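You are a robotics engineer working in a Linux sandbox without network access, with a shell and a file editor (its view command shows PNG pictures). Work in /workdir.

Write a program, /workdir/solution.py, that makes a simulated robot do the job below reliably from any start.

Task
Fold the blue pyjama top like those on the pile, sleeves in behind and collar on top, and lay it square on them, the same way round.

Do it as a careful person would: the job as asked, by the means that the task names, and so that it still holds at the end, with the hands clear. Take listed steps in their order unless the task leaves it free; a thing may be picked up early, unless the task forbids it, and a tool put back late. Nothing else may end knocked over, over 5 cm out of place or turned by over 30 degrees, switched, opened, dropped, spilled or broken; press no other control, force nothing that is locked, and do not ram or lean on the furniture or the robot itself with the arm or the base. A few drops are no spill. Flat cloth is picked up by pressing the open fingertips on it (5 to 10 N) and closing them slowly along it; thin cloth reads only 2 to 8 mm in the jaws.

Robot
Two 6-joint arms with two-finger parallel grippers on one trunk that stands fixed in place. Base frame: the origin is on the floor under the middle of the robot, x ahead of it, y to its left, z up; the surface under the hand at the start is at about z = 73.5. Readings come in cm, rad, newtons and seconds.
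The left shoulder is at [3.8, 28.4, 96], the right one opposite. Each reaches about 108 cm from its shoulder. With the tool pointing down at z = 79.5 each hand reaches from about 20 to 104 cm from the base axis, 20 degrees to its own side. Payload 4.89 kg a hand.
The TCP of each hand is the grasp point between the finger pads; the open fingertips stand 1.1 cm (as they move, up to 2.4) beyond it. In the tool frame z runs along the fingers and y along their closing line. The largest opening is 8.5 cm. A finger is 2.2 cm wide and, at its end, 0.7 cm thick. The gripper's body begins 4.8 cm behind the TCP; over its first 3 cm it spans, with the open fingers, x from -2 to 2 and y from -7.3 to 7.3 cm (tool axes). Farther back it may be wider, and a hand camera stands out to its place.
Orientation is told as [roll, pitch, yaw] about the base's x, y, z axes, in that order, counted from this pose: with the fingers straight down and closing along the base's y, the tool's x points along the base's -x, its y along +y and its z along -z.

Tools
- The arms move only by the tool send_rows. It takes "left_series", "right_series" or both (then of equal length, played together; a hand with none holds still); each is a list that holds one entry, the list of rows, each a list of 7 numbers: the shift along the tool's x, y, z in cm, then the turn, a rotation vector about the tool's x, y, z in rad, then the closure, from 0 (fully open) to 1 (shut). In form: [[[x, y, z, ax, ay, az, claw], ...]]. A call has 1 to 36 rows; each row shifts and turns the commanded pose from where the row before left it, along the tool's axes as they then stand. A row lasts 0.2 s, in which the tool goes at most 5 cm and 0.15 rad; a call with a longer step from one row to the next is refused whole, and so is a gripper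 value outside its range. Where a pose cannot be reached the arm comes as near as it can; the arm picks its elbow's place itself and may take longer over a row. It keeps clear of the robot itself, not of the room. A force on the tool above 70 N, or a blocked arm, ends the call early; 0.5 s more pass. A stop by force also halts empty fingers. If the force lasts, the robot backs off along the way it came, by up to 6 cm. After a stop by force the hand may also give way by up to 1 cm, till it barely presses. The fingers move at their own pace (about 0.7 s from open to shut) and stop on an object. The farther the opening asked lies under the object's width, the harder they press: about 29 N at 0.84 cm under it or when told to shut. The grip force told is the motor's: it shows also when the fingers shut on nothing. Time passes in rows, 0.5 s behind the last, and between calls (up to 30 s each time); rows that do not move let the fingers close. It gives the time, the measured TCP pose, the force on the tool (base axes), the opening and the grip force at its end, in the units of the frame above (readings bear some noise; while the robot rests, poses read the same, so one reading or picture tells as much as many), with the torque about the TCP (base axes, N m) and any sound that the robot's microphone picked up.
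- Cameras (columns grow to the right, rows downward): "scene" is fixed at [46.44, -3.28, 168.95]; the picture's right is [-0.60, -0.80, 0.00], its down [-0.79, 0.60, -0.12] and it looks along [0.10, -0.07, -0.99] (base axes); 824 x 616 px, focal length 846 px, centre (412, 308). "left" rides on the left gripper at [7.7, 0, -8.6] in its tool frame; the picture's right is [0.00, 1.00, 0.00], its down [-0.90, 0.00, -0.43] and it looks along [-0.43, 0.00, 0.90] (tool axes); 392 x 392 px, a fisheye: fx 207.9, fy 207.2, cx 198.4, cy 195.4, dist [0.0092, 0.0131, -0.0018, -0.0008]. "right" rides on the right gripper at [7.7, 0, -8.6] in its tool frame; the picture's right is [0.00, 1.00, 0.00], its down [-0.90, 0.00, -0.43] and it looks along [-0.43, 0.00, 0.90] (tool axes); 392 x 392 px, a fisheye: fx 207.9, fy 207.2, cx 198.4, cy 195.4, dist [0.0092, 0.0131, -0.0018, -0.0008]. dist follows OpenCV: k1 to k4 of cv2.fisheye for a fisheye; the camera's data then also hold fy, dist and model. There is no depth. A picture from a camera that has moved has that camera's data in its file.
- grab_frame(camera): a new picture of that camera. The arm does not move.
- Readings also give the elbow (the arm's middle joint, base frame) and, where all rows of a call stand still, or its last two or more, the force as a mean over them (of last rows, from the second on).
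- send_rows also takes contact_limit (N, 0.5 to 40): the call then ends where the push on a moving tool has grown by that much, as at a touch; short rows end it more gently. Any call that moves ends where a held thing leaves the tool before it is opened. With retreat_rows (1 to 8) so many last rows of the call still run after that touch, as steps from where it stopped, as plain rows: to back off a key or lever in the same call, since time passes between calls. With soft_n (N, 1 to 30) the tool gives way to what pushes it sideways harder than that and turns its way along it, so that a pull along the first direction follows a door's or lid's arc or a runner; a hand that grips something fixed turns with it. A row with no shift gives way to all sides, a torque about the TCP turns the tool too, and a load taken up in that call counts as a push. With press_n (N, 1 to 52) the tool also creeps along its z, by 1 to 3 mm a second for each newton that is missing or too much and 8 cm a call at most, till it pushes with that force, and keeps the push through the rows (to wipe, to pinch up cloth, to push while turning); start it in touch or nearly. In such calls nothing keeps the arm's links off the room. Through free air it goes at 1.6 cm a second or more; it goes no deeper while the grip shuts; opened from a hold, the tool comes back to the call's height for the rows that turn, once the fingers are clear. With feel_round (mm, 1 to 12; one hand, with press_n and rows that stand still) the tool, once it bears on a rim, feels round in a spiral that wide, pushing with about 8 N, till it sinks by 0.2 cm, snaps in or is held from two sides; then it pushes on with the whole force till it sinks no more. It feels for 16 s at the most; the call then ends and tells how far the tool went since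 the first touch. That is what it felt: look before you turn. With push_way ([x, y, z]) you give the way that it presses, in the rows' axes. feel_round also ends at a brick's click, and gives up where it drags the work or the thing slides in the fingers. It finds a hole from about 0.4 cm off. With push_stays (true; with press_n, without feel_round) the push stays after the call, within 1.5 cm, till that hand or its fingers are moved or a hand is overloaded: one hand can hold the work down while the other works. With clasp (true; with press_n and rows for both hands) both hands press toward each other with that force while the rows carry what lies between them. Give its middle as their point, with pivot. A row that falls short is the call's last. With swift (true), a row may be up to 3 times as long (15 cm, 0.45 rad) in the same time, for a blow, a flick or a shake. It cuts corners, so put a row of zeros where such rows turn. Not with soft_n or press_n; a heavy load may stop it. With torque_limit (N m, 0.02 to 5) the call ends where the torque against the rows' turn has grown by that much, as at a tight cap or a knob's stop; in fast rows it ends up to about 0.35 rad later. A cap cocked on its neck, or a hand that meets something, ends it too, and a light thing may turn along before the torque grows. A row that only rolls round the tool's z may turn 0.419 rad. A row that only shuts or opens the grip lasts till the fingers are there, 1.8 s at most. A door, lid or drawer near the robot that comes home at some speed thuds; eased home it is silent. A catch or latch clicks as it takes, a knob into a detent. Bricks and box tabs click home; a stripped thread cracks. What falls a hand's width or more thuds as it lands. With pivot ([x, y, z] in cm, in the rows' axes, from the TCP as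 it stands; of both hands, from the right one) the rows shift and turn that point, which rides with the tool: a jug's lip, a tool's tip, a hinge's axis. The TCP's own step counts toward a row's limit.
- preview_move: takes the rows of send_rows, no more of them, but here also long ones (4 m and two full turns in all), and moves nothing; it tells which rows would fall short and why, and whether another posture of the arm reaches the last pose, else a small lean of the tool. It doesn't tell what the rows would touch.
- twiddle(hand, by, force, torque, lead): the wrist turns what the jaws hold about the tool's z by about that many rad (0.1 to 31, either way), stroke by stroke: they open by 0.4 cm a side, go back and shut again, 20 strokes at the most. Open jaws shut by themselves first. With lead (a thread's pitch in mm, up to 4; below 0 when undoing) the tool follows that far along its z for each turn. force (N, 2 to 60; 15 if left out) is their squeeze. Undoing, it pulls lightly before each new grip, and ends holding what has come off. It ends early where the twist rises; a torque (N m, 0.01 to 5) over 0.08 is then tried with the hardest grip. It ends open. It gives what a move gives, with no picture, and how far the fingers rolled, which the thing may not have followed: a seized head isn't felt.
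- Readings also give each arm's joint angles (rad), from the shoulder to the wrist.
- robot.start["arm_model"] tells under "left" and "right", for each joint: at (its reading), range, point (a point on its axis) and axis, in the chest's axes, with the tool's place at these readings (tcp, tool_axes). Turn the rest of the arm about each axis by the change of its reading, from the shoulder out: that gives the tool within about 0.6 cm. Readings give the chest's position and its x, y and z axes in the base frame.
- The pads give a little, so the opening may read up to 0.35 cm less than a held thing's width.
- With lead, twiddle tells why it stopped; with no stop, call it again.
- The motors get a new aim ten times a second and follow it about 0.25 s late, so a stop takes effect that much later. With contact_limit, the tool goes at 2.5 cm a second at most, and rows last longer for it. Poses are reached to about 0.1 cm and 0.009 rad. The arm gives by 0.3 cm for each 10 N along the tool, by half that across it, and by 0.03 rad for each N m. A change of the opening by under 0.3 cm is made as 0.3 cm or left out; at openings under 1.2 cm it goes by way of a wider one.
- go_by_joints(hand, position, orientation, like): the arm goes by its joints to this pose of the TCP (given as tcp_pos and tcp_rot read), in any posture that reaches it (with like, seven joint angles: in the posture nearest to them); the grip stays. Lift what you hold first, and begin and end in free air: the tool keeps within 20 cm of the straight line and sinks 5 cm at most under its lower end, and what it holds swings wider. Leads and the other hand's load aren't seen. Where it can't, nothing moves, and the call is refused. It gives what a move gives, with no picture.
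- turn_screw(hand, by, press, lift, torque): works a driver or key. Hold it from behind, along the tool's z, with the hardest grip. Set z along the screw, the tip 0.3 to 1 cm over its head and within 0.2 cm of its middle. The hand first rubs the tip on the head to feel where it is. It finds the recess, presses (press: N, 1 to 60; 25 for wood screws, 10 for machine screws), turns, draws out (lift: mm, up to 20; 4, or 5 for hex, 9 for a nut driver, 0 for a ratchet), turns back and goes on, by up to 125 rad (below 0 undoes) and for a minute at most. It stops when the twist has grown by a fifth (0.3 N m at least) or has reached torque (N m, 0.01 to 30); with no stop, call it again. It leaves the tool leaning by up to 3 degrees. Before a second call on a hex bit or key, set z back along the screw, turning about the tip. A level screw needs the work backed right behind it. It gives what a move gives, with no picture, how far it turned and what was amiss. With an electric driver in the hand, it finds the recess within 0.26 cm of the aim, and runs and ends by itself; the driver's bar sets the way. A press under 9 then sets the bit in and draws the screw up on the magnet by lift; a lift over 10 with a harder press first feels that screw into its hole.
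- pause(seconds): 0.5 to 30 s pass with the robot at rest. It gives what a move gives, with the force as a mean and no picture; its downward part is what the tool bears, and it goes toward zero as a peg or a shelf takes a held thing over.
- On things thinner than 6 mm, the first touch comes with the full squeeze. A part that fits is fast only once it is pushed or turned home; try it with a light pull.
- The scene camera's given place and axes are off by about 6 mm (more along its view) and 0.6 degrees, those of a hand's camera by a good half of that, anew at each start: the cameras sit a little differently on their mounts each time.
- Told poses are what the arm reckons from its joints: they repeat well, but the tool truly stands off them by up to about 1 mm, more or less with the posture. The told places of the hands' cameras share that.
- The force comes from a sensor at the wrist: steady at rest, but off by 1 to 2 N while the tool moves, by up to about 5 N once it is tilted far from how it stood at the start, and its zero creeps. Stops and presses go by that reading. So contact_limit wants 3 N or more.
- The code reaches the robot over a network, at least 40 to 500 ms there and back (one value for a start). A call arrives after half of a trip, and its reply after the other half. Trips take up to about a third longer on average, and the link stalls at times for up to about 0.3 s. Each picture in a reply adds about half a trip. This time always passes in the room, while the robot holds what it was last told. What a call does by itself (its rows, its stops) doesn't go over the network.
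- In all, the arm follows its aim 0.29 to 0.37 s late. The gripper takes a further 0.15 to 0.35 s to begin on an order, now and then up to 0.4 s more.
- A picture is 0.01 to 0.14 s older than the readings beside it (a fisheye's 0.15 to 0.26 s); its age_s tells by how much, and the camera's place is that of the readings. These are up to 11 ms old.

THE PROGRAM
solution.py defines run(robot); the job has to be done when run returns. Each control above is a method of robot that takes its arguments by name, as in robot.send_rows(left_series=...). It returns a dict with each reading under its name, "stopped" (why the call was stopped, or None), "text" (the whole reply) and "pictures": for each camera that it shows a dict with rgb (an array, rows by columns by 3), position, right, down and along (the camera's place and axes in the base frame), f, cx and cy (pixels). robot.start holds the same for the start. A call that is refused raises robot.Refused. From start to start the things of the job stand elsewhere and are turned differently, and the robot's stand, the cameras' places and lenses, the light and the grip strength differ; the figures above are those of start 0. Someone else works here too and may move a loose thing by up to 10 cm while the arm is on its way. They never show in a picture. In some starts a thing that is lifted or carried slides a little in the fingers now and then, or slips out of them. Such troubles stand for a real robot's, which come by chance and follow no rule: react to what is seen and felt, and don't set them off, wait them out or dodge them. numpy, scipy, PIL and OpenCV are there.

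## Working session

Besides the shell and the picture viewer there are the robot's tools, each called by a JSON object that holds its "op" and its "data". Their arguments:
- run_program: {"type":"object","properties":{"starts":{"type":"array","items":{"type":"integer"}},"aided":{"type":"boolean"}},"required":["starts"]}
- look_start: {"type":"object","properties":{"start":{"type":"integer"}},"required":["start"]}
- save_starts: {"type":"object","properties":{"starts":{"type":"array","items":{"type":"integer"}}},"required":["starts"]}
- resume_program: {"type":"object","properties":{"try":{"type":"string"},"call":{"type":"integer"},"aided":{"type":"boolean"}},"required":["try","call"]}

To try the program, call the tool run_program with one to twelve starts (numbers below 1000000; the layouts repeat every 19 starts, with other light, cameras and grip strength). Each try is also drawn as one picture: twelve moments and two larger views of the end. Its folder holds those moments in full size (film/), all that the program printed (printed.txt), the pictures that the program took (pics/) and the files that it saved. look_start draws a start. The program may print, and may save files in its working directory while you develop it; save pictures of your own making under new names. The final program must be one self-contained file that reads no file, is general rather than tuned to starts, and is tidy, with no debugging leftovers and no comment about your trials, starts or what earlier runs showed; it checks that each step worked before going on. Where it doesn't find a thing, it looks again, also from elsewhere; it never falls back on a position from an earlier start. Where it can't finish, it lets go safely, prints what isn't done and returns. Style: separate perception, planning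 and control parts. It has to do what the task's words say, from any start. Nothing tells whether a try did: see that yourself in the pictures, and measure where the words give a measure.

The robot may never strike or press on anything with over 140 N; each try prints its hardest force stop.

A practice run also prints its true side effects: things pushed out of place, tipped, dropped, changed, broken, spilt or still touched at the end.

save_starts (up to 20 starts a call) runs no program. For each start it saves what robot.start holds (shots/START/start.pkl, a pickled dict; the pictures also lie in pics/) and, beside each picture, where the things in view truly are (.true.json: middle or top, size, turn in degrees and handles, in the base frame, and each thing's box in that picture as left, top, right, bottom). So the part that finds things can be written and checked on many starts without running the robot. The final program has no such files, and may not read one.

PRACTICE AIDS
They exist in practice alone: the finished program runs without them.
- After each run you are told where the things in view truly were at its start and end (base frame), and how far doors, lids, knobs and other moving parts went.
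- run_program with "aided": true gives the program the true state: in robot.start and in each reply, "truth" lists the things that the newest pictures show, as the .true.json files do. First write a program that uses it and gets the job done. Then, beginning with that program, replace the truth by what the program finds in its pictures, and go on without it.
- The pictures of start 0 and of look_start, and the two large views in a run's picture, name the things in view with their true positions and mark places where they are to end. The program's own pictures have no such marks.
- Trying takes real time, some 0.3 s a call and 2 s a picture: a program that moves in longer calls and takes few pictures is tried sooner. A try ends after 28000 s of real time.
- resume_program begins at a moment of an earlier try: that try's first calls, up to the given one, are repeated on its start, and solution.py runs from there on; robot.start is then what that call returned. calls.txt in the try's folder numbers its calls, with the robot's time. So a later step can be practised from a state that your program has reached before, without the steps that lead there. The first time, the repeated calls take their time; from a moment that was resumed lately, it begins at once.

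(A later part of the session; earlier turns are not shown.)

```bash
cd /workdir/dev; wc -l a_geom.py b_see.py c_plan.py d_ctl.py e_job.py devhead.py; cat e_job.py
```

```text
  261 a_geom.py
  379 b_see.py
  431 c_plan.py
  197 d_ctl.py
  354 e_job.py
   68 devhead.py
 1690 total


# --------------------------------------------------------------------------- the job

class Eyes:
    """Takes the hands' cameras to where they see the table, the pile and the top."""

    STANDS = (((50, 5), (50, -58)), ((62, 20), (52, -85)), ((62, -8), (36, -92)))

    def __init__(self, arms, room):
        self.arms, self.room = arms, room
        self.where = None

    def look(self, spot, height, z, yaw=0.0, slant=0.0, hand="right"):
        self.arms.travel({hand: self.room.viewpoint(hand, spot, height, yaw, slant)}, settle=2)
        return TopView(self.arms.picture(hand), z)

    def survey(self):
        """Finds the table with the things on it, the pile and the loose top."""
        cameras, places = [], []
        for stands in self.STANDS:
            self.arms.travel({hand: self.room.eased(hand, pose(xy, TABLE_Z + 48, gap=JAW))
                              for hand, xy in zip(HANDS, stands)}, settle=2)
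            cameras += [self.arms.picture(hand) for hand in HANDS]
            try:
                self.room.furnish(Table(cameras))
            except Missed:
                continue
            for camera in cameras[-2:]:
                for shape in TopView(camera, TABLE_Z + 3).shapes(self.room.table.top(3.0)):
                    if shape.whole and all(distance(shape.centre, other.centre) > 12 for other in places):
                        places.append(shape)
            if len(places) >= 2 and any(self._measure_pile(shape.centre)
                                        for shape in sorted(places, key=squareness, reverse=True)):
                break
        else:
            raise Trouble("the pile and the loose top were not both found")
        self.where = max(places, key=lambda shape: (distance(shape.centre, self.room.pile.centre) > 15, shape.area)).centre
        for polygon in self.room.table.things:
            spot = min(rim(polygon), key=lambda point: distance(point, self.where))
            hand = min(HANDS, key=lambda h: distance(self.room.arms[h].base[:2], spot))
            cameras.append(self.look(spot, 36, TABLE_Z, hand=hand).camera)
        self.room.furnish(Table(cameras))

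    def _folded_top(self, spot, z, height=31, yaw=0.0, slant=0.0):
        view = self.look(spot, height, z, yaw, slant)
        shapes = [shape for shape in view.shapes() if looks_folded(shape) and distance(shape.centre, spot) < 15]
        return (view.camera, shapes[0]) if shapes else None

    def _measure_pile(self, spot):
        """Looks at the pile from several sides, which also tells its height and how the camera sits."""
        z = TABLE_Z + 3.4
        for _ in range(2):
            first = self._folded_top(spot, z)
            if first is None:
                return False
            spot, moon = first[1].centre, first[1].mark_places()[0]
            views = [self._folded_top(spot, z, 33, slant=slant) for slant in (0.5, -0.5)]
            views += [self._folded_top(spot - 6.0 * direction(yaw), z, yaw=yaw) for yaw in (-1.9, 1.3)]
            views = [view for view in views if view and distance(view[1].mark_places()[0], moon) < 2.0]
            if len(views) >= 3:
                self.arms.mount["right"], z = triangulate(*zip(first, *views), z)
                print("MOUNT", len(views), self.arms.mount["right"] * [1, 1, 1, 57, 57, 57, 100], "%.2f" % z); pickle.dump([v[0].data for v in [first] + views], open("calib.pkl", "wb"))  #DEV
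                break
        return self.check_pile(spot, z + 0.8)

    def check_pile(self, spot, top):
        """Measures where the pile lies now; tells whether it was found."""
        seen = self._folded_top(spot, top - 0.8)
        if seen:
            self.room.pile = Pile(seen[1], top)
            P = self.room.pile; print("PILE", P.centre, "%.1f" % np.degrees(heading(P.frame.up)), "%.1f x %.1f top %.1f" % (P.length, P.width, top), [(x["centre"], x.get("yaw")) for x in truth(self.arms.last_frame, "folded pyjama top")])  #DEV
        return seen is not None

    def pile_top(self):
        """The outline of the pile together with what lies on it."""
        pile = self.room.pile
        view = self.look(pile.centre, 34, pile.top + 0.3)
        shapes = [shape for shape in view.shapes() if pile.block.beside(shape.points).min() < 0]
        if not shapes:
            raise Trouble("the pile is not to be seen")
        SEEN(self, view, shapes[0])  #DEV
        return shapes[0]

    def top(self, height=40, z=TABLE_Z + 0.3):
        """The outline of the loose top, looked for where it was last and then all over the table."""
        table, spot = self.room.table, self.where
        elsewhere = [np.array([table.near + 25, y]) for y in (-15, -50, 10, -80)]
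        for attempt in range(7):
            view = self.look(spot, height + 2 * min(attempt, 3), z)
            shapes = [shape for shape in view.shapes(table.top(8.0) & ~self.room.pile.hidden(view)) if shape.area > 180]
            if shapes:
                shape = min(shapes, key=lambda s: distance(s.centre, spot))
                if shape.whole and distance(shape.centre, spot) < 12:
                    self.where = shape.centre
                    SEEN(self, view, shape)  #DEV
                    return shape
                spot = shape.centre
            elif elsewhere:
                spot = elsewhere.pop(0)
        raise Hidden("the loose top is not to be seen")


class Job:
    """Spreads the top face down, folds its sides in and its shoulders over, and draws it onto the pile."""

    ATTEMPTS = 3

    def __init__(self, robot):
        self.room = Room(robot.start)
        self.arms = Arms(robot, self.room)
        self.eyes = Eyes(self.arms, self.room)
        self.site, self.landing, self.last_held, self.towed = None, None, [], False

    def approach(self, shape, alternatives):
        """Brings the fingers over the cloth for the first list of strokes that the arms can do; returns the plan."""
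        plan = next(filter(None, map(self.room.assign, alternatives)), None)
        if plan is None:
            raise OutOfReach("the arms cannot reach the cloth where they would have to")
        MARK(self.eyes, plan)  #DEV
        self.arms.hover(plan)
        hand = max(plan)
        if has_moved(shape, TopView(self.arms.picture(hand), shape.z, jaws_open=False), plan[hand][0].spot):
            raise Missed("the top has been moved")
        return plan

    def take(self, shape, alternatives):
        """Pinches the cloth, and returns the hands' paths."""
        plan = self.approach(shape, alternatives)
        self.arms.pinch(plan)
        return {hand: poses for hand, (_, poses) in plan.items()}

    def move(self, shape, alternatives, opening=1.8):
        """Takes the cloth, carries it and lets go. A miss shows in the next look, so it is only reported."""
        try:
            paths = self.take(shape, alternatives)
        except Missed as reason:
            print("Trying again: %s." % reason)
            return False
        held = self.arms.carry(paths)
        self.arms.release(paths, opening)
        return held

    def fetch(self, shape):
        """Brings the top to the landing with one hand."""
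        corners = sorted(loose_corners(shape), key=lambda corner: -corner[3])
        self.move(shape, ([fetch(loose_grip(shape, corner), self.landing)] for corner in corners))
        self.eyes.where = self.landing.at(20.0)

    def clear_pile(self):
        """Lifts the top off the pile by the corner that stands out most, and brings it to the landing."""
        pile, shape = self.room.pile, self.eyes.pile_top()
        corner = shape.outline[np.argmax(np.linalg.norm(shape.outline - pile.centre, axis=1))]
        inward = unit(pile.centre - corner)
        height = (pile.top - TABLE_Z + 0.3) * (pile.block.beside(corner + 5.5 * inward) < 0.5)
        self.move(shape, [[fetch(Grip(corner + 3.0 * inward, inward, opening=4.5, height=height), self.landing)]])
        self.eyes.check_pile(pile.centre, pile.top)
        self.eyes.where = self.landing.at(20.0)

    def find_top(self):
        try:
            return self.eyes.top()
        except Hidden:
            if not self.towed:
                raise
        self.clear_pile()
        return self.eyes.top()

    def stretch_out(self, shape):
        """Hangs the heap up by its two outermost corners, draws it taut and lays it down away from the robot."""
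        pairs = outermost_pairs(shape, self.last_held)[:3]
        paths = self.take(shape, (heap_stretch(shape, pair, self.landing, shift) for pair in pairs for shift in (0, 5, -5)))
        self.arms.carry({hand: path[:4] for hand, path in paths.items()}, step=4.8)
        between = paths["left"][4][:2] - paths["right"][4][:2]
        wider = unit(between) * (self.arms.stretch() - np.linalg.norm(between)) / 2
        paths = {hand: [self.room.eased(hand, changed(p, xy=p[:2] + side * wider)) for p in paths[hand][3:]]
                 for hand, side in zip(HANDS, (1, -1))}
        self.arms.carry(paths)
        self.arms.release(paths)
        self.last_held, self.eyes.where = [path[-1][:2] for path in paths.values()], self.landing.at(20.0)

    def lay_by_hem(self, top, hem):
        """Lifts the top by its hem and lays it down with its face below."""
        frames = stages(self.room, self.site, -hem[0].up if top.face_up() else hem[0].up)
        self.move(top.shape, (hem_lift(hem, top.face_up(), frame) for frame in frames))
        self.eyes.where = self.landing.at(21.0)

    def draw_aside(self, top, side):
        """Draws the flat top to the left into the site, or to the right toward the landing; tells whether it could."""
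        frames = [self.site] if side > 0 else landings(self.room, self.site)
        stations = side_stations(self.room.table, top.shape, top.frame, side)
        try:
            self.move(top.shape, (side_draw(top, side, stations, frame) for frame in frames))
        except OutOfReach:
            return False
        self.eyes.where = frames[0].at(21.0)
        return True

    def lies_flat(self, top):
        """Whether it lies smooth and face down, in or near the site."""
        hanging = excess(self.room.table.near + 1.0 - top.frame.origin[0]) * 3
        along, across = self.site.of(top.frame.origin)
        print("FLAT", top.frame.origin, "%.2f" % heading(top.frame.up), "L %.1f w %.1f flat %.3f marks %d" % (top.length, top.width, top.flatness(), len(top.shape.marks)), top.shape.sleeve_tip(top.frame, 1), top.shape.sleeve_tip(top.frame, -1))  #DEV
        return (not top.shape.marks and top.flatness() > 0.85 and top.length > TOP_LENGTH - 1.8 - hanging
                and top.frame.up @ self.site.up > 0.97 and abs(along) < 5.0 and -18.0 < across < 5.0)

    def spread(self):
        """Lays the top flat and face down in the site, with its sleeves out, and returns its measures."""
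        expected, hem_lifts, returns = None, 0, 0
        for _ in range(18):
            shape = self.find_top()
            hem = find_hem(shape, expected)
            top = hem and Garment(shape, hem[0].up, 22.0)
            try:
                if top and self.lies_flat(top):
                    side = 1 if self.site.of(top.frame.origin)[1] < -3.5 else -1
                    returns += side < 0
                    if side < 0 and (top.sleeves_out() or returns > 2) or not self.draw_aside(top, side):
                        return top
                elif top and hem_lifts < 3:
                    hem_lifts += 1
                    self.lay_by_hem(top, hem)
                else:
                    hem_lifts = 0
                    self.stretch_out(shape)
                expected = self.site.up
            except OutOfReach:
                self.fetch(shape)
            except Missed as reason:
                print("Trying again: %s." % reason)
        raise Trouble("the top could not be spread flat")

    def fold_side(self, frame, shape, side):
        """Turns one side with its sleeve in, and returns the top's frame and outline after that."""
        width = self.room.pile.width
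        for _ in range(4):
            stations = [station for station in side_stations(self.room.table, shape, frame, side)
                        if side * frame.of(shape.edge(frame.at(station), side * frame.across))[1] > width / 2 + 3.0]
            if not stations:
                return frame, shape
            self.move(shape, (side_fold(shape, frame, side, width, some)
                              for hands in (2, 1) for some in itertools.combinations(stations, hands)))
            before, shape = shape, self.eyes.top()
            frame = followed(frame, before, shape, -side)
            print("SIDE", side, extents(frame.of(shape.points), np.arange(3, 40, 4), 0)[:, (side + 1) // 2])  #DEV
        raise Spoilt("a side does not stay folded in")

    def free_shoulders(self, strip):
        """Slides the strip back where it lies too close to a thing for the fingers, and returns it as it then lies."""
        for _ in range(2):
            if cramp(self.room, strip) < 0.4:
                break
            print("CRAMP %.1f" % cramp(self.room, strip), strip.frame.at(strip.length))  #DEV
            try:
                self.arms.slide(self.approach(strip.shape, [slide_back(self.room, strip)]))
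            except (Missed, OutOfReach) as reason:
                print("Could not slide the top back: %s." % reason)
            strip = Garment(self.eyes.top(), strip.frame.up, 34.0)
        return strip

    def fold_over(self, frame, shape):
        """Brings the shoulders over the hem, and returns the packet."""
        for _ in range(3):
            strip = self.free_shoulders(Garment(shape, frame.up, 34.0))
            print("STRIP", strip.frame.origin, "%.2f L %.1f w %.1f" % (heading(strip.frame.up), strip.length, strip.width))  #DEV
            self.move(strip.shape, [collar_fold(self.room, strip, self.room.pile.length + 0.1)])
            self.eyes.where = strip.frame.at(12.0)
            shape = self.eyes.top(30, TABLE_Z + 1.5)
            if np.ptp(frame.of(shape.points)[:, 0]) < 0.85 * TOP_LENGTH:
                packet = Packet(shape, -frame.up)
                print("PACKET", packet.frame.origin, "%.2f L %.1f w %.1f" % (heading(packet.frame.up), packet.length, packet.width), "marks", packet.marks.mean(0), packet.faults(self.room.pile))  #DEV
                if len(packet.marks) < 5:
                    raise Spoilt("the front of the folded top is not on top")
                return packet
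            shape = self.eyes.top()
        raise Spoilt("the shoulders do not stay folded over")

    def fold(self):
        top = self.spread()
        frame, shape = top.frame, top.shape
        for side in (-1, 1):
            frame, shape = self.fold_side(frame, shape, side)
        return self.fold_over(frame, shape)

    def goal(self, packet):
        return Frame(self.room.pile.frame.at(-packet.length / 2), self.room.pile.frame.up)

    def stack(self, packet):
        """Draws the packet onto the pile. Where the fingers miss or lose it, it is looked for and taken anew."""
        for _ in range(3):
            self.eyes.check_pile(self.room.pile.centre, self.room.pile.top)
            self.towed = True
            if self.move(packet.shape, Tow(self.room, packet, self.goal(packet)).climbs(), 2.4):
                return packet
            shape = self.eyes.top(30, TABLE_Z + 1.5)
            frame = packet.found_in(shape, shape.centre)
            packet = frame and Packet(shape, frame.up)
            if not packet or packet.faults(self.room.pile):
                break
        raise Spoilt("the folded top did not get onto the pile")

    def set_square(self, packet):
        """Checks how the packet lies on the pile, and pulls it into place if it is off."""
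        pile, goal = self.room.pile, self.goal(packet)
        for pulls_left in (2, 1, 0):
            shape = self.eyes.pile_top()
            frame = packet.found_in(shape, goal.at(*packet.marks[0]))
            STACKED(self, packet, frame, goal, shape)  #DEV
            if frame is None:
                raise Spoilt("the top does not lie smooth on the pile")
            frame = beside(frame, -Tow.SHEAR)
            off = max(pile.overhang(shape), packet.miss(frame, goal) - 0.7)
            pulls = nudges(packet, frame, goal, pile) if off > 2.3 and pulls_left else []
            if not pulls:
                break
            try:
                self.move(shape, pulls, 2.4)
            except OutOfReach:
                break
        if off > 2.8:
            raise Spoilt("the top does not lie square on the pile")

    def attempt(self, last):
        """Folds the top and stacks it. A poor fold is undone, except in the last attempt."""
        packet = self.fold()
        faults = packet.faults(self.room.pile)
        if faults and not last:
            raise Spoilt(faults[0])
        self.set_square(self.stack(packet))
        SIDEVIEWS(self)  #DEV
        if faults:
            raise Trouble("the top is not folded neatly: " + faults[0])

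    def run(self):
        self.eyes.survey()
        self.site = choose_site(self.room)
        self.landing = landings(self.room, self.site)[0]
        T = self.room.table; print("SITE", self.site.origin, heading(self.site.up), "table", np.array([T.near, T.far, T.left]), [(t.min(0), t.max(0)) for t in T.things])  #DEV
        for _ in range(self.ATTEMPTS - 1):
            try:
                return self.attempt(last=False)
            except (Spoilt, Missed) as reason:
                print("Starting over: %s." % reason)
        return self.attempt(last=True)


def run(robot):
    job = Job(robot)
    try:
        job.run()
    except (Trouble, robot.Refused) as reason:
        print("Not done: %s." % reason)
        job.arms.let_go()
    job.arms.park()
```

```bash
cd /workdir/dev; cat c_plan.py
```

```text
# --------------------------------------------------------------------------- planning

class Grip:
    """A pinch: the fingers stand `opening` apart round `spot` and close along `closing`.

    The hand follows by `sweep` while they close, so that the finger ahead can stay where it is.
    """

    def __init__(self, spot, closing, opening=3.2, sweep=0.0, lean=UPRIGHT, height=0.0):
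        self.spot, self.closing = np.array(spot[:2], float), unit(closing)
        self.opening, self.sweep, self.lean, self.height = opening, sweep, np.array(lean, float), height
        self.held = self.spot + self.closing * sweep

    def twisted(self, angle):
        return Grip(self.spot, direction(heading(self.closing) + angle), self.opening, self.sweep, self.lean, self.height)

    def way_point(self):
        return self.held, TOUCH_Z + 0.2 + self.height, 0.0, self.lean


class Stroke:
    """A grip and the way points after it: (xy, z, turn since the pinch, the lean that suits the cloth best)."""

    def __init__(self, grip, way):
        self.grip, self.way = grip, way


def shortage(room):
    """A cost that is nil with 3 cm of room or more, and steep with none."""
    return 0.04 * excess(3.0 - room) ** 2 + 30.0 * excess(0.5 - room)


class Room:
    """Checks poses against the arms' reach, each other and the furniture, and picks hands and leans."""

    LEANS = np.array([[0.0, 0.0]] + [r * direction(a) for r, n in ((0.25, 8), (0.5, 12), (0.75, 12))
                                     for a in np.arange(n) * 2 * np.pi / n])
    TILTS = np.array([0.0, 0.15, -0.15, 0.3, -0.3, 0.45, -0.45, 0.6, -0.6])
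    TRUNK = Block(Frame((-20, 0), (1, 0)).rectangle(37, 42), 80.0)

    def __init__(self, start):
        self.arms = {hand: ArmModel(start, hand) for hand in HANDS}
        self.table, self.things, self.surroundings, self.pile = None, [], [], None

    def furnish(self, table):
        """Takes note of the things on the table, and keeps off what may stand behind it and beside its far half."""
        self.table = table
        self.things = [Block(polygon, TABLE_Z + 4.8) for polygon in table.things]
        behind = Frame((table.far + 1, 0), (1, 0)).rectangle(50, 400)
        beside = Frame((table.near + 35, table.left + 52), (1, 0)).rectangle(100, 100)
        self.surroundings = [Block(behind, 300.0), Block(beside, TABLE_Z + 40)]

    def _free(self, hand, poses):
        room, tails, heads = links = self.arms[hand].links(poses)
        points = tails[:, :, None] + (heads - tails)[:, :, None] * np.linspace(0, 1, 5)[:, None]
        over_table = np.delete(points[..., 2].min(2) - TABLE_Z - ArmModel.RADII, ArmModel.FINGERS, axis=1)
        room = np.minimum(room, over_table.min(1) - 1.0)
        for block in [self.TRUNK] + self.things + self.surroundings + ([self.pile.block] if self.pile else []):
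            room = np.minimum(room, (block.gap(points).min(2) - ArmModel.RADII).min(1))
        return room, links

    def margin(self, paths):
        """The least room, in cm, along both hands' lists of poses; below 0 the move cannot be made."""
        rows = densify(paths, step=4.0, turn=0.25)
        (a, one), (b, two) = (self._free(hand, rows[hand]) for hand in HANDS)
        return float(min(a.min(), b.min(), link_gap(one, two).min() - 2.5))

    def fits(self, hand, wish):
        return self._free(hand, wish)[0][0] > 0.5

    def eased(self, hand, wish):
        """The pose itself, or the one with the nearest lean that leaves the arm room."""
        poses = np.array([wish] + [changed(wish, lean=lean) for lean in self.LEANS])
        return poses[np.argmin(((poses - wish) ** 2).sum(1) + shortage(self._free(hand, poses)[0]))]

    def viewpoint(self, hand, spot, height, yaw=0.0, slant=0.0):
        """A pose within reach from which the hand's camera looks down on `spot`, or at it from one side."""
        base = self.arms[hand].base[:2]
        out = spot + 0.12 * height * direction(yaw) - base
        lean = min(0.4, excess(np.linalg.norm(out) - 74.0) / 35)
        place = base + unit(out) * np.clip(np.linalg.norm(out), 34.0, 74.0 + 22 * lean)
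        aside = perp(unit(out))
        return self.eased(hand, pose(place + height * np.sin(slant) * aside, TABLE_Z + height * np.cos(slant), yaw,
                                     slant * aside - lean * unit(out), JAW))

    def _options(self, hand, grip, point, yaw, pinching):
        """The poses that may serve at one way point, with their costs and the arm's links."""
        xy, z, turn, wish = point
        leans = np.vstack([wish, self.LEANS])
        if pinching:
            leans = np.outer(self.TILTS, perp(grip.closing)) + np.clip(wish @ grip.closing, -0.1, 0.1) * grip.closing
        poses = np.array([pose(xy, z, yaw + turn, lean, pinching * (grip.opening + 2 * grip.sweep)) for lean in leans])
        if z < TABLE_Z + 11:
            slant = np.linalg.norm(leans, axis=1)
            poses[:, :2] += TIP * np.sinc(slant / np.pi)[:, None] * leans
            poses[:, 2] -= TIP * (1 - np.cos(slant)) - 0.9 * np.sin(slant)
        room, links = self._free(hand, poses)
        cost = ((leans - wish) ** 2).sum(1) + shortage(room)
        best = np.argsort(cost)[:16]
        return poses[best], cost[best], [part[best] for part in links]

    def _cheapest(self, options):
        """The best leans along the way, given both hands' options at each way point, by dynamic programming."""
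        total, trails, before = None, None, None
        for (lp, lc, ll), (rp, rc, rl) in zip(options["left"], options["right"]):
            i, j = np.indices((len(lp), len(rp))).reshape(2, -1)
            cost = lc[i] + rc[j] + shortage(link_gap([a[i] for a in ll], [a[j] for a in rl]) - 2.5)
            leans = np.hstack([lp[i, 4:6], rp[j, 4:6]])
            if total is None:
                total, trails = cost, [[pair] for pair in zip(lp[i], rp[j])]
            else:
                steps = total + 0.5 * ((leans[:, None] - before) ** 2).sum(-1)
                total = cost + steps.min(1)
                trails = [trails[k] + [pair] for k, pair in zip(steps.argmin(1), zip(lp[i], rp[j]))]
            before = leans
        trail = trails[int(total.argmin())]
        return float(total.min()), {hand: [pair[k] for pair in trail] for k, hand in enumerate(HANDS)}

    def _choices(self, hand, stroke, twists):
        """The few cheapest ways for one hand to do a stroke, each as (grip, options at the way points)."""
        found = []
        for twist in twists:
            grip = stroke.grip.twisted(twist)
            for yaw in heading(grip.closing) + np.pi * (np.arange(-2, 2) + 0.5):
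                way = [self._options(hand, grip, point, yaw, i == 0)
                       for i, point in enumerate([grip.way_point()] + stroke.way)]
                found.append((sum(options[1][0] for options in way) + abs(twist), grip, way))
        found.sort(key=lambda choice: choice[0])
        return [choice[1:] for choice in found[:1 + min(len(twists), 3)] if choice[0] < 30]

    def _best(self, strokes, twists):
        count = 1 + len(strokes[0].way)
        idle = {hand: [(PARKED[hand][None], np.zeros(1), self.arms[hand].links(PARKED[hand]))] * count for hand in HANDS}
        best, plan = np.inf, None
        for order in itertools.permutations(HANDS, len(strokes)):
            for choice in itertools.product(*(self._choices(hand, stroke, twists) for hand, stroke in zip(order, strokes))):
                cost, paths = self._cheapest({**idle, **{hand: way for hand, (_, way) in zip(order, choice)}})
                cost += 0.01 * sum(abs(path[0][3]) for path in paths.values())
                cost += sum(distance(grip.closing, stroke.grip.closing) for (grip, _), stroke in zip(choice, strokes))
                if cost < best and self.margin({hand: path[:1] + path for hand, path in paths.items()}) > 0:
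                    best, plan = cost, {hand: (grip, paths[hand]) for hand, (grip, _) in zip(order, choice)}
        print("PLAN twists %d cost %.2f" % (len(twists), best) + ("/%.1f" % max(min(distance(g.closing, s.grip.closing) for s in strokes) for g, _ in plan.values()) if plan and len(twists) > 1 else ""))  #DEV
        return best, plan

    def assign(self, strokes):
        """Returns {hand: (grip, poses)} for one or two strokes at once, or None; cramped grips are turned."""
        found = self._best(strokes, [0.0])
        if found[0] > 6.0:
            found = min(found, self._best(strokes, [0.0, 0.45, -0.45, 0.9, -0.9]), key=lambda f: f[0])
        return found[1]

    def strain(self, points):
        """For each hand, a rough cost of working at these points, too near to its shoulder or too far."""
        spans = np.array([np.linalg.norm(points - self.arms[hand].base[:2], axis=-1) for hand in HANDS])
        return 0.04 * excess(33.0 - spans) ** 2 + 0.025 * excess(spans - 81.0) ** 2 + 0.1 * excess(spans - 86.0) ** 2

    def crowding(self, points, wish):
        """A cost for cloth at these points coming nearer than `wish` to the things on the table."""
        return sum(excess(wish - block.beside(points).min()) ** 2 for block in self.things)

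    def unfitness(self, frame, pairs, clearance=5.0):
        """A cost for the top lying flat in this frame, with both hands at work at each pair of its places."""
        cloth = frame.at(*rim(PATTERN).T)
        strain = self.strain(frame.at(*np.moveaxis(np.array(pairs, float), -1, 0)))
        return (np.minimum(strain[0, :, 0] + strain[1, :, 1], strain[0, :, 1] + strain[1, :, 0]).sum()
                + 2.0 * self.crowding(cloth, 0.3) + 0.03 * self.crowding(cloth, 4.5)
                + 0.5 * excess(clearance - self.pile.block.beside(cloth).min()) ** 2
                + excess(max(self.table.near + 0.5, 23.0) - cloth[:, 0].min()) ** 2
                + excess(cloth[:, 1].max() + 1.0 - self.table.left) ** 2)


def beside(frame, aside, ahead=0.0):
    return Frame(frame.at(ahead, -aside), frame.up)


def landings(room, site):
    """Where the top may first be laid flat: well on the table, and right of the site so that a sleeve can roll out."""
    ahead = np.clip(room.table.near + 1.0 - site.origin[0], 0.0, 1.0)
    frames = [beside(site, aside, ahead) for aside in (12.0, 9.0, 6.5)]
    return [frame for frame in frames[:-1] if room.pile.block.beside(frame.at(*rim(PATTERN).T)).min() > 0] + frames[-1:]


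def choose_site(room):
    """The frame in which the top is to lie while it is folded: clear of all else and within both hands' reach."""
    left, right, hem = [(3, 14), (32, 22)], [(3, -14), (32, -22)], [(2, 13), (2, -13)]
    folds = [left, right, [(40, 7.5), (40, -7.5)], [(1, 7.5), (1, -7.5)]]

    def cost(site):
        return (room.unfitness(site, folds) + room.unfitness(beside(site, 12.0), [left, hem, [(33, 20), (33, -20)]], 0.0)
                + 0.3 * room.crowding(site.at(41.0, np.array([7.5, -7.5])), 3.5)
                + 0.5 * excess(room.arms["right"].base[1] + 4.0 - site.at(*right[0])[1]) ** 2
                + 0.004 * excess(46.0 - abs(site.at(10.0)[1] - room.pile.centre[1])) ** 2
                + 0.03 * excess(room.table.near + 6.0 - site.origin[0]) ** 2 + 4.0 * (heading(site.up) + 0.05) ** 2)

    return min((Frame((room.table.near + back, y), direction(angle)) for angle in (-0.3, -0.2, -0.1, 0.0, 0.1)
                for back in np.arange(-1.0, 15.0) for y in np.arange(-30.0, 15.0, 2.0)), key=cost)


def stages(room, site, up):
    """Frames to lay a top in whose collar points along `up`: landing and site, or a stage on the turn toward them."""
    turn = wrap(heading(site.up) - heading(up))
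    if abs(turn) < 1.7:
        yield from landings(room, site) + [site]
    middles = [site.at(22.0) + (x, y) for x in (-4, 0, 4) for y in range(-12, 25, 4)]
    for part in (1.55, 1.2) if abs(turn) > 1.7 else (abs(turn) / 2,):
        ups = [direction(heading(up) + way * part) for way in (1, -1) if way * turn > 0 or abs(turn) > 2.8]
        frames = [Frame(middle - 22.0 * way, way) for middle in middles for way in ups]
        yield min(frames, key=lambda frame: room.unfitness(frame, [[(2, 13), (2, -13)], [(44, 13), (44, -13)]]))


def laying(grips, frame, first, last, drop, widths, squared=False):
    """Strokes that hang the cloth up between two grips at one station and lay it down toward another.

    The first grip ends on the frame's left; `widths` are the hands' distances as it hangs and as it is laid. With
    `squared` the fingers are turned to close along the way; else they turn with the line between them.
    """
    start, end, across = frame.at(first), frame.at(last), frame.across
    way, middle, between = unit(end - start), (grips[0].held + grips[1].held) / 2, grips[0].held - grips[1].held
    swing = wrap(heading(across) - heading(between))
    strokes = []
    for grip, side in zip(grips, (1, -1)):
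        hung, out = np.outer(widths, side * across / 2)
        half = side * direction(heading(between) + swing / 2) * (np.linalg.norm(between) + widths[0]) / 4
        turn = wrap(2 * (heading(way) - heading(grip.closing))) / 2 if squared else swing
        lean = way * (0.0 if squared else 0.3)
        strokes.append(Stroke(grip, [
            (grip.held + 0.15 * (start - middle), TOUCH_Z + 8, 0.0, grip.lean),
            ((middle + start) / 2 + half, TOUCH_Z + 0.7 * drop, turn / 2, UPRIGHT),
            (start - 2 * way + hung, TOUCH_Z + drop + 3, turn, UPRIGHT),
            (start + 3 * way + out, TOUCH_Z + drop - 3, turn, UPRIGHT),
            ((start + end) / 2 + out, TOUCH_Z + 0.42 * drop, turn, 0.6 * lean),
            (end - 5 * way + out, TOUCH_Z + 2.8, turn, lean),
            (end + out, TOUCH_Z + 0.8, turn, lean)]))
    return strokes


def loose_grip(shape, corner):
    """A grip at a loose corner, with the wrist leaning off the heap."""
    _, spot, closing, _ = corner
    return Grip(spot, closing, opening=3.6, lean=0.25 * perp(closing) * np.sign(perp(closing) @ (spot - shape.centre)))


def edge_grip(edge, inward, depth, opening=3.2, height=0.0):
    """A grip whose inner finger stays `depth` from the edge, while the outer one brings the edge up to it."""
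    return Grip(edge + (depth - opening / 2) * inward, inward, opening, opening / 2, -0.09 * inward, height)


def heap_stretch(shape, pair, site, shift):
    """Strokes that hang a heap up by a pair of its corners and lay it down away from the robot."""
    grips = sorted((loose_grip(shape, corner) for corner in pair), key=lambda grip: -grip.spot @ site.across)
    apart = distance(grips[0].held, grips[1].held)
    return laying(grips, site, 2 + shift, 35 + shift, 33, (np.clip(apart, 20.0, 36.0), 41.0), squared=True)


def hem_lift(hem, turn_over, frame):
    """Strokes that hang the top up by the corners of its hem and lay it down in the frame, shoulders first."""
    axes, left, right = hem
    grips = [Grip(corner + 0.9 * axes.up - side * 1.7 * axes.across, axes.up) for corner, side in ((left, 1), (right, -1))]
    return laying(grips[::-1] if turn_over else grips, frame, 42, 1.9, 40, (26.5, 26.5))


def fetch(grip, site):
    """A stroke that lifts the top clear of what it lies on and lays it down across the site."""
    start, end = site.at(20.0, -14.0), site.at(20.0, 18.0)
    return Stroke(grip, [(grip.held, TOUCH_Z + 15, 0.0, UPRIGHT), (0.7 * grip.held + 0.3 * start, TOUCH_Z + 42, 0.0, UPRIGHT),
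                         (start, TOUCH_Z + 40, 0.0, UPRIGHT), (end, TOUCH_Z + 2, 0.0, UPRIGHT)])


def arc(start, end, heights, lean, arch, count, drift=UPRIGHT):
    """Way points of a fold: over an arch, as high as that share of its half span, while the wrist leans ahead."""
    rise = max(arch * distance(start, end) / 2, 2.5)
    return [((start + end) / 2 + (start - end) / 2 * np.cos(np.pi * u) + drift * min(1.0, 2 * u),
             TOUCH_Z + np.interp(u, (0, 1), heights) + rise * np.sin(np.pi * u), 0.0, unit(end - start) * lean * u)
            for u in np.arange(1, count + 1) / count]


def side_stations(table, shape, frame, side):
    """Where one side is taken: near the hem, but over the table, and at the tip of the sleeve."""
    return [max(3.0, table.near + 2.3 - frame.origin[0]), shape.sleeve_tip(frame, side)[0] + 0.3]


def side_grips(shape, frame, side, stations):
    return [edge_grip(shape.edge(frame.at(station), side * frame.across), -side * frame.across, 2.5) for station in stations]


def side_draw(top, side, stations, frame):
    """Strokes that draw the flat top by one side into the frame, which rolls the other sleeve out from under it."""
    strokes = []
    for grip in side_grips(top.shape, top.frame, side, stations):
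        end = frame.at(*top.frame.of(grip.held) + (0.8 + excess(TOP_LENGTH - top.length), 0.0))
        strokes.append(Stroke(grip, [(0.8 * grip.held + 0.2 * end, TOUCH_Z + 1.5, 0.0, grip.lean),
                                     (end, TOUCH_Z + 0.9, 0.0, 3 * grip.lean)]))
    return strokes


def side_fold(shape, frame, side, width, stations):
    """Strokes that turn one side in, at these stations, so that it ends half of `width` from the middle line."""
    insets = (0.8, -0.3) if side > 0 else (0.4, -0.6)   # at hem and sleeve: the hem end is to hide under the shoulders
    strokes = []
    for grip in side_grips(shape, frame, side, stations):
        along, across = frame.of(grip.held)
        line = width / 2 - np.interp(along, (3, 32), insets)
        strokes.append(Stroke(grip, arc(grip.held, frame.at(along, side * 2 * line - across), (0.3, 0.9), 0.6, 0.8, 4)))
    return strokes


def shoulders(strip):
    return np.array([strip.shape.edge(strip.frame.at(strip.length / 2, side * (strip.width / 2 - 2.0)), strip.frame.up)
                     for side in (1, -1)])


def cramp(room, strip):
    """How much room the fingers lack between the strip's shoulders and the things behind them."""
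    return max([1.5 - block.beside(shoulders(strip)).min() for block in room.things] + [0.0])


def slide_back(room, strip):
    """Strokes that press on both sides of the strip's hem end and slide it till the shoulders have room."""
    frame, by = strip.frame, min(cramp(room, strip) + 0.6, 4.0)
    station = max(6.0, room.table.near + 3.0 + by - frame.origin[0])
    grips = [Grip(frame.at(station, side * (strip.width / 2 - 2.4)), -frame.up, 1.5, by) for side in (1, -1)]
    return [Stroke(grip, [(grip.held, TOUCH_Z + 4, 0.0, UPRIGHT)]) for grip in grips]


def collar_fold(room, strip, length):
    """Strokes that bring the shoulders over the hem and leave a packet of that length.

    The fingers stand close to the edge, since a longer end beyond them would stay turned back. Where the hem lies
    near the robot or the table's edge, the lifted shoulders first draw the strip away from there.
    """
    frame, strokes = strip.frame, []
    drawn = excess(max(room.table.near + 6.8, 31.8) - frame.at(strip.length - TOP_LENGTH)[0])
    inset = min(cramp(room, strip), 1.0)
    for side, edge in zip((1, -1), shoulders(strip)):
        grip = edge_grip(edge, -frame.up, 5.0 + inset, 4.1, height=0.2)
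        along, across = frame.of(grip.held)
        start, end = frame.at(np.array([along, 2 * (strip.length - length) - along - 2.6]) + drawn, across)
        lift = [(place, TOUCH_Z + 10, 0.0, UPRIGHT) for place in (grip.held, start)]
        strokes.append(Stroke(grip, lift + arc(start, end, (0.5, 1.8), 0.7, 0.6, 6, (0.4 * side - 0.3) * frame.across)[1:]))
    print("INSET", round(inset, 1), "drawn %.1f" % drawn)  #DEV
    return strokes


def corner_grip(frame, corner, middle, height):
    """A grip across a corner of a folded top."""
    return Grip(frame.at(*corner), frame.at(middle) - frame.at(*corner), opening=4.5, height=height)


def nudges(packet, frame, goal, pile):
    """Short pulls on the pile, each taking one corner of the packet to its place, the most helpful first."""
    options = []
    for corner in itertools.product((1.6, packet.length - 5.5), np.array([1, -1]) * (packet.width / 2 - 2.0)):
        grip = corner_grip(frame, corner, packet.length / 2, pile.top - TABLE_Z + 0.3)
        gathered = grip.spot - 1.4 * grip.closing
        pull = goal.at(*corner) - gathered
        pull -= excess(pull @ grip.closing) * grip.closing
        turn = pull @ perp(-grip.closing) / 12.0
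        up, z = direction(heading(frame.up) + turn), TOUCH_Z + grip.height + 1.0
        miss = packet.miss(Frame(Frame(gathered + pull, up).at(*np.negative(corner)), up), goal)
        options.append((miss, Stroke(grip, [(grip.spot, z + 0.5, 0.0, UPRIGHT),
                                            (grip.spot + pull - 0.1 * grip.closing, z, turn, UPRIGHT)])))
    print("NUDGE", [(round(m, 1), frame.of(s.grip.spot), goal.of(s.way[-1][0]) - goal.of(s.grip.spot)) for m, s in options])  #DEV
    return [[stroke] for miss, stroke in sorted(options, key=lambda option: option[0]) if miss < packet.miss(frame, goal)]


class Tow:
    """Ways to draw a folded top by a corner of its fold from the table onto the pile.

    It follows the hand like a trailer, the more closely the higher the corner is held.
    """

    GATHER = np.array([0.9, 0.0])   # how far the fingers stop short, for what the pinch has drawn together
    SHEAR = 1.2                     # how far the printed layer shifts toward the held side on the way
    RAISED = 10.5                   # how high over the pile the corner is held, so that the packet does not push it

    def __init__(self, room, packet, goal):
        self.room, self.packet, self.goal = room, packet, goal
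        self.corner = np.array([1.6, 2.0 - packet.width / 2])
        self.lever = heading(self.corner - (0.8 * packet.length, 0.205 * packet.width))
        self.first, self.last = (heading(frame.up) + self.lever for frame in (packet.frame, goal))

    def _track(self, veer, lead_in, lead_out, straight, trim=0.0):
        """The hand's places, heights and ways along a Bezier curve and a line, and the packet's headings."""
        pile, last = self.room.pile, direction(self.last + trim)
        start, end = self.packet.frame.at(*self.corner), self.goal.at(*self.corner + self.GATHER)
        knots = [start, start + lead_in * direction(self.first + veer),
                 end - (straight + lead_out) * last, end - straight * last]
        u = np.linspace(0, 1, 41)[:, None]
        curve = np.vstack([np.hstack([(1 - u) ** 3, 3 * u * (1 - u) ** 2, 3 * u ** 2 * (1 - u), u ** 3]) @ knots, end])
        run = np.r_[0, np.cumsum(np.linalg.norm(np.diff(curve, axis=0), axis=1))]
        to_go = np.linspace(run[-1], 0, int(run[-1]) + 2)
        places = np.column_stack([np.interp(run[-1] - to_go, run, column) for column in curve.T])
        raised = np.maximum(np.interp(pile.block.beside(places), (4, 12), (1, 0)), np.interp(to_go, (42, 52), (1, 0)))
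        heights = np.interp(raised, (0, 1), (TOUCH_Z + 1.5, pile.top + TIP + self.RAISED))
        heights = np.minimum(heights, pile.top + TIP + 1.2 + 0.62 * to_go)
        ways, headings = np.arctan2(*np.gradient(places, axis=0).T[::-1]), [self.first]
        for way, bar in zip(ways[1:], np.interp((heights - TOUCH_Z) ** 2, (0, 215), (21.0, 8.0))):
            headings.append(headings[-1] + np.sin(way - headings[-1]) / bar)
        return places, heights, ways, np.array(headings)

    def _trimmed(self, shape):
        """The track with its last line turned by as much as the packet would lag at the end."""
        return self._track(*shape, trim=wrap(self.last - self._track(*shape)[3][-1]))

    def _cost(self, places, heights, ways, headings):
        """Sharp turns buckle the packet; it should run straight as it climbs the pile, and touch nothing else."""
        room, packet = self.room, self.packet
        outline = rim(Frame((0, 0), (1, 0)).rectangle(packet.length, packet.width), 3) - self.corner
        up = direction(headings - self.lever).T[:, None]
        cloth = places[:, None] + outline[:, :1] * up + outline[:, 1:] * up[..., ::-1] * (-1, 1)
        skew = np.abs(wrap(ways - headings))
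        early = room.pile.block.beside(cloth[heights < TOUCH_Z + 6].reshape(-1, 2)).min(initial=9.0)
        span = np.linalg.norm(places - room.arms["right"].base[:2], axis=1)
        return (2.0 * (excess(skew - 0.85) ** 2).sum() + 0.05 * (skew ** 2).sum() + 4.0 * (skew[-30:] ** 2).sum()
                + 0.02 * (excess(span - 86.0) ** 2 + excess(33.0 - span) ** 2).sum()
                + room.crowding(cloth, 1.0) + 0.3 * excess(1.5 - early) ** 2
                + excess(cloth[..., 0].max() + 2.0 - room.table.far) ** 2 + 0.01 * len(places))

    def climbs(self):
        """The best few strokes."""
        shapes = itertools.product((0.0, -0.3, -0.6, -0.9, -1.2), (12, 22, 34, 46), (8, 14, 22, 32), (20, 26, 32, 40))
        grip = corner_grip(self.packet.frame, self.corner, self.packet.length / 2, 0.3)
        for track in sorted(map(self._trimmed, shapes), key=lambda track: self._cost(*track))[:12]:
            places, heights, _, headings = track
            print("TOW cost %.2f n %d" % (self._cost(*track), len(places)), np.degrees(wrap(headings[::-1][0:56:7] - self.last)), "lever %.1f" % np.degrees(wrap(self.lever + np.pi)), "trim %.1f" % np.degrees(wrap(track[2][-1] - self.last)))  #DEV
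            self.dev = track; pickle.dump((track, self.first, self.last, self.lever, self.room.pile.plan), open("tow.pkl", "wb"))  #DEV
            picks = np.linspace(0, len(places) - 1, len(places) // 6 + 2).astype(int)[1:]
            yield [Stroke(grip, [(places[i], heights[i], headings[i] - self.first, 0.6 * direction(headings[i]))
                                 for i in picks])]
```

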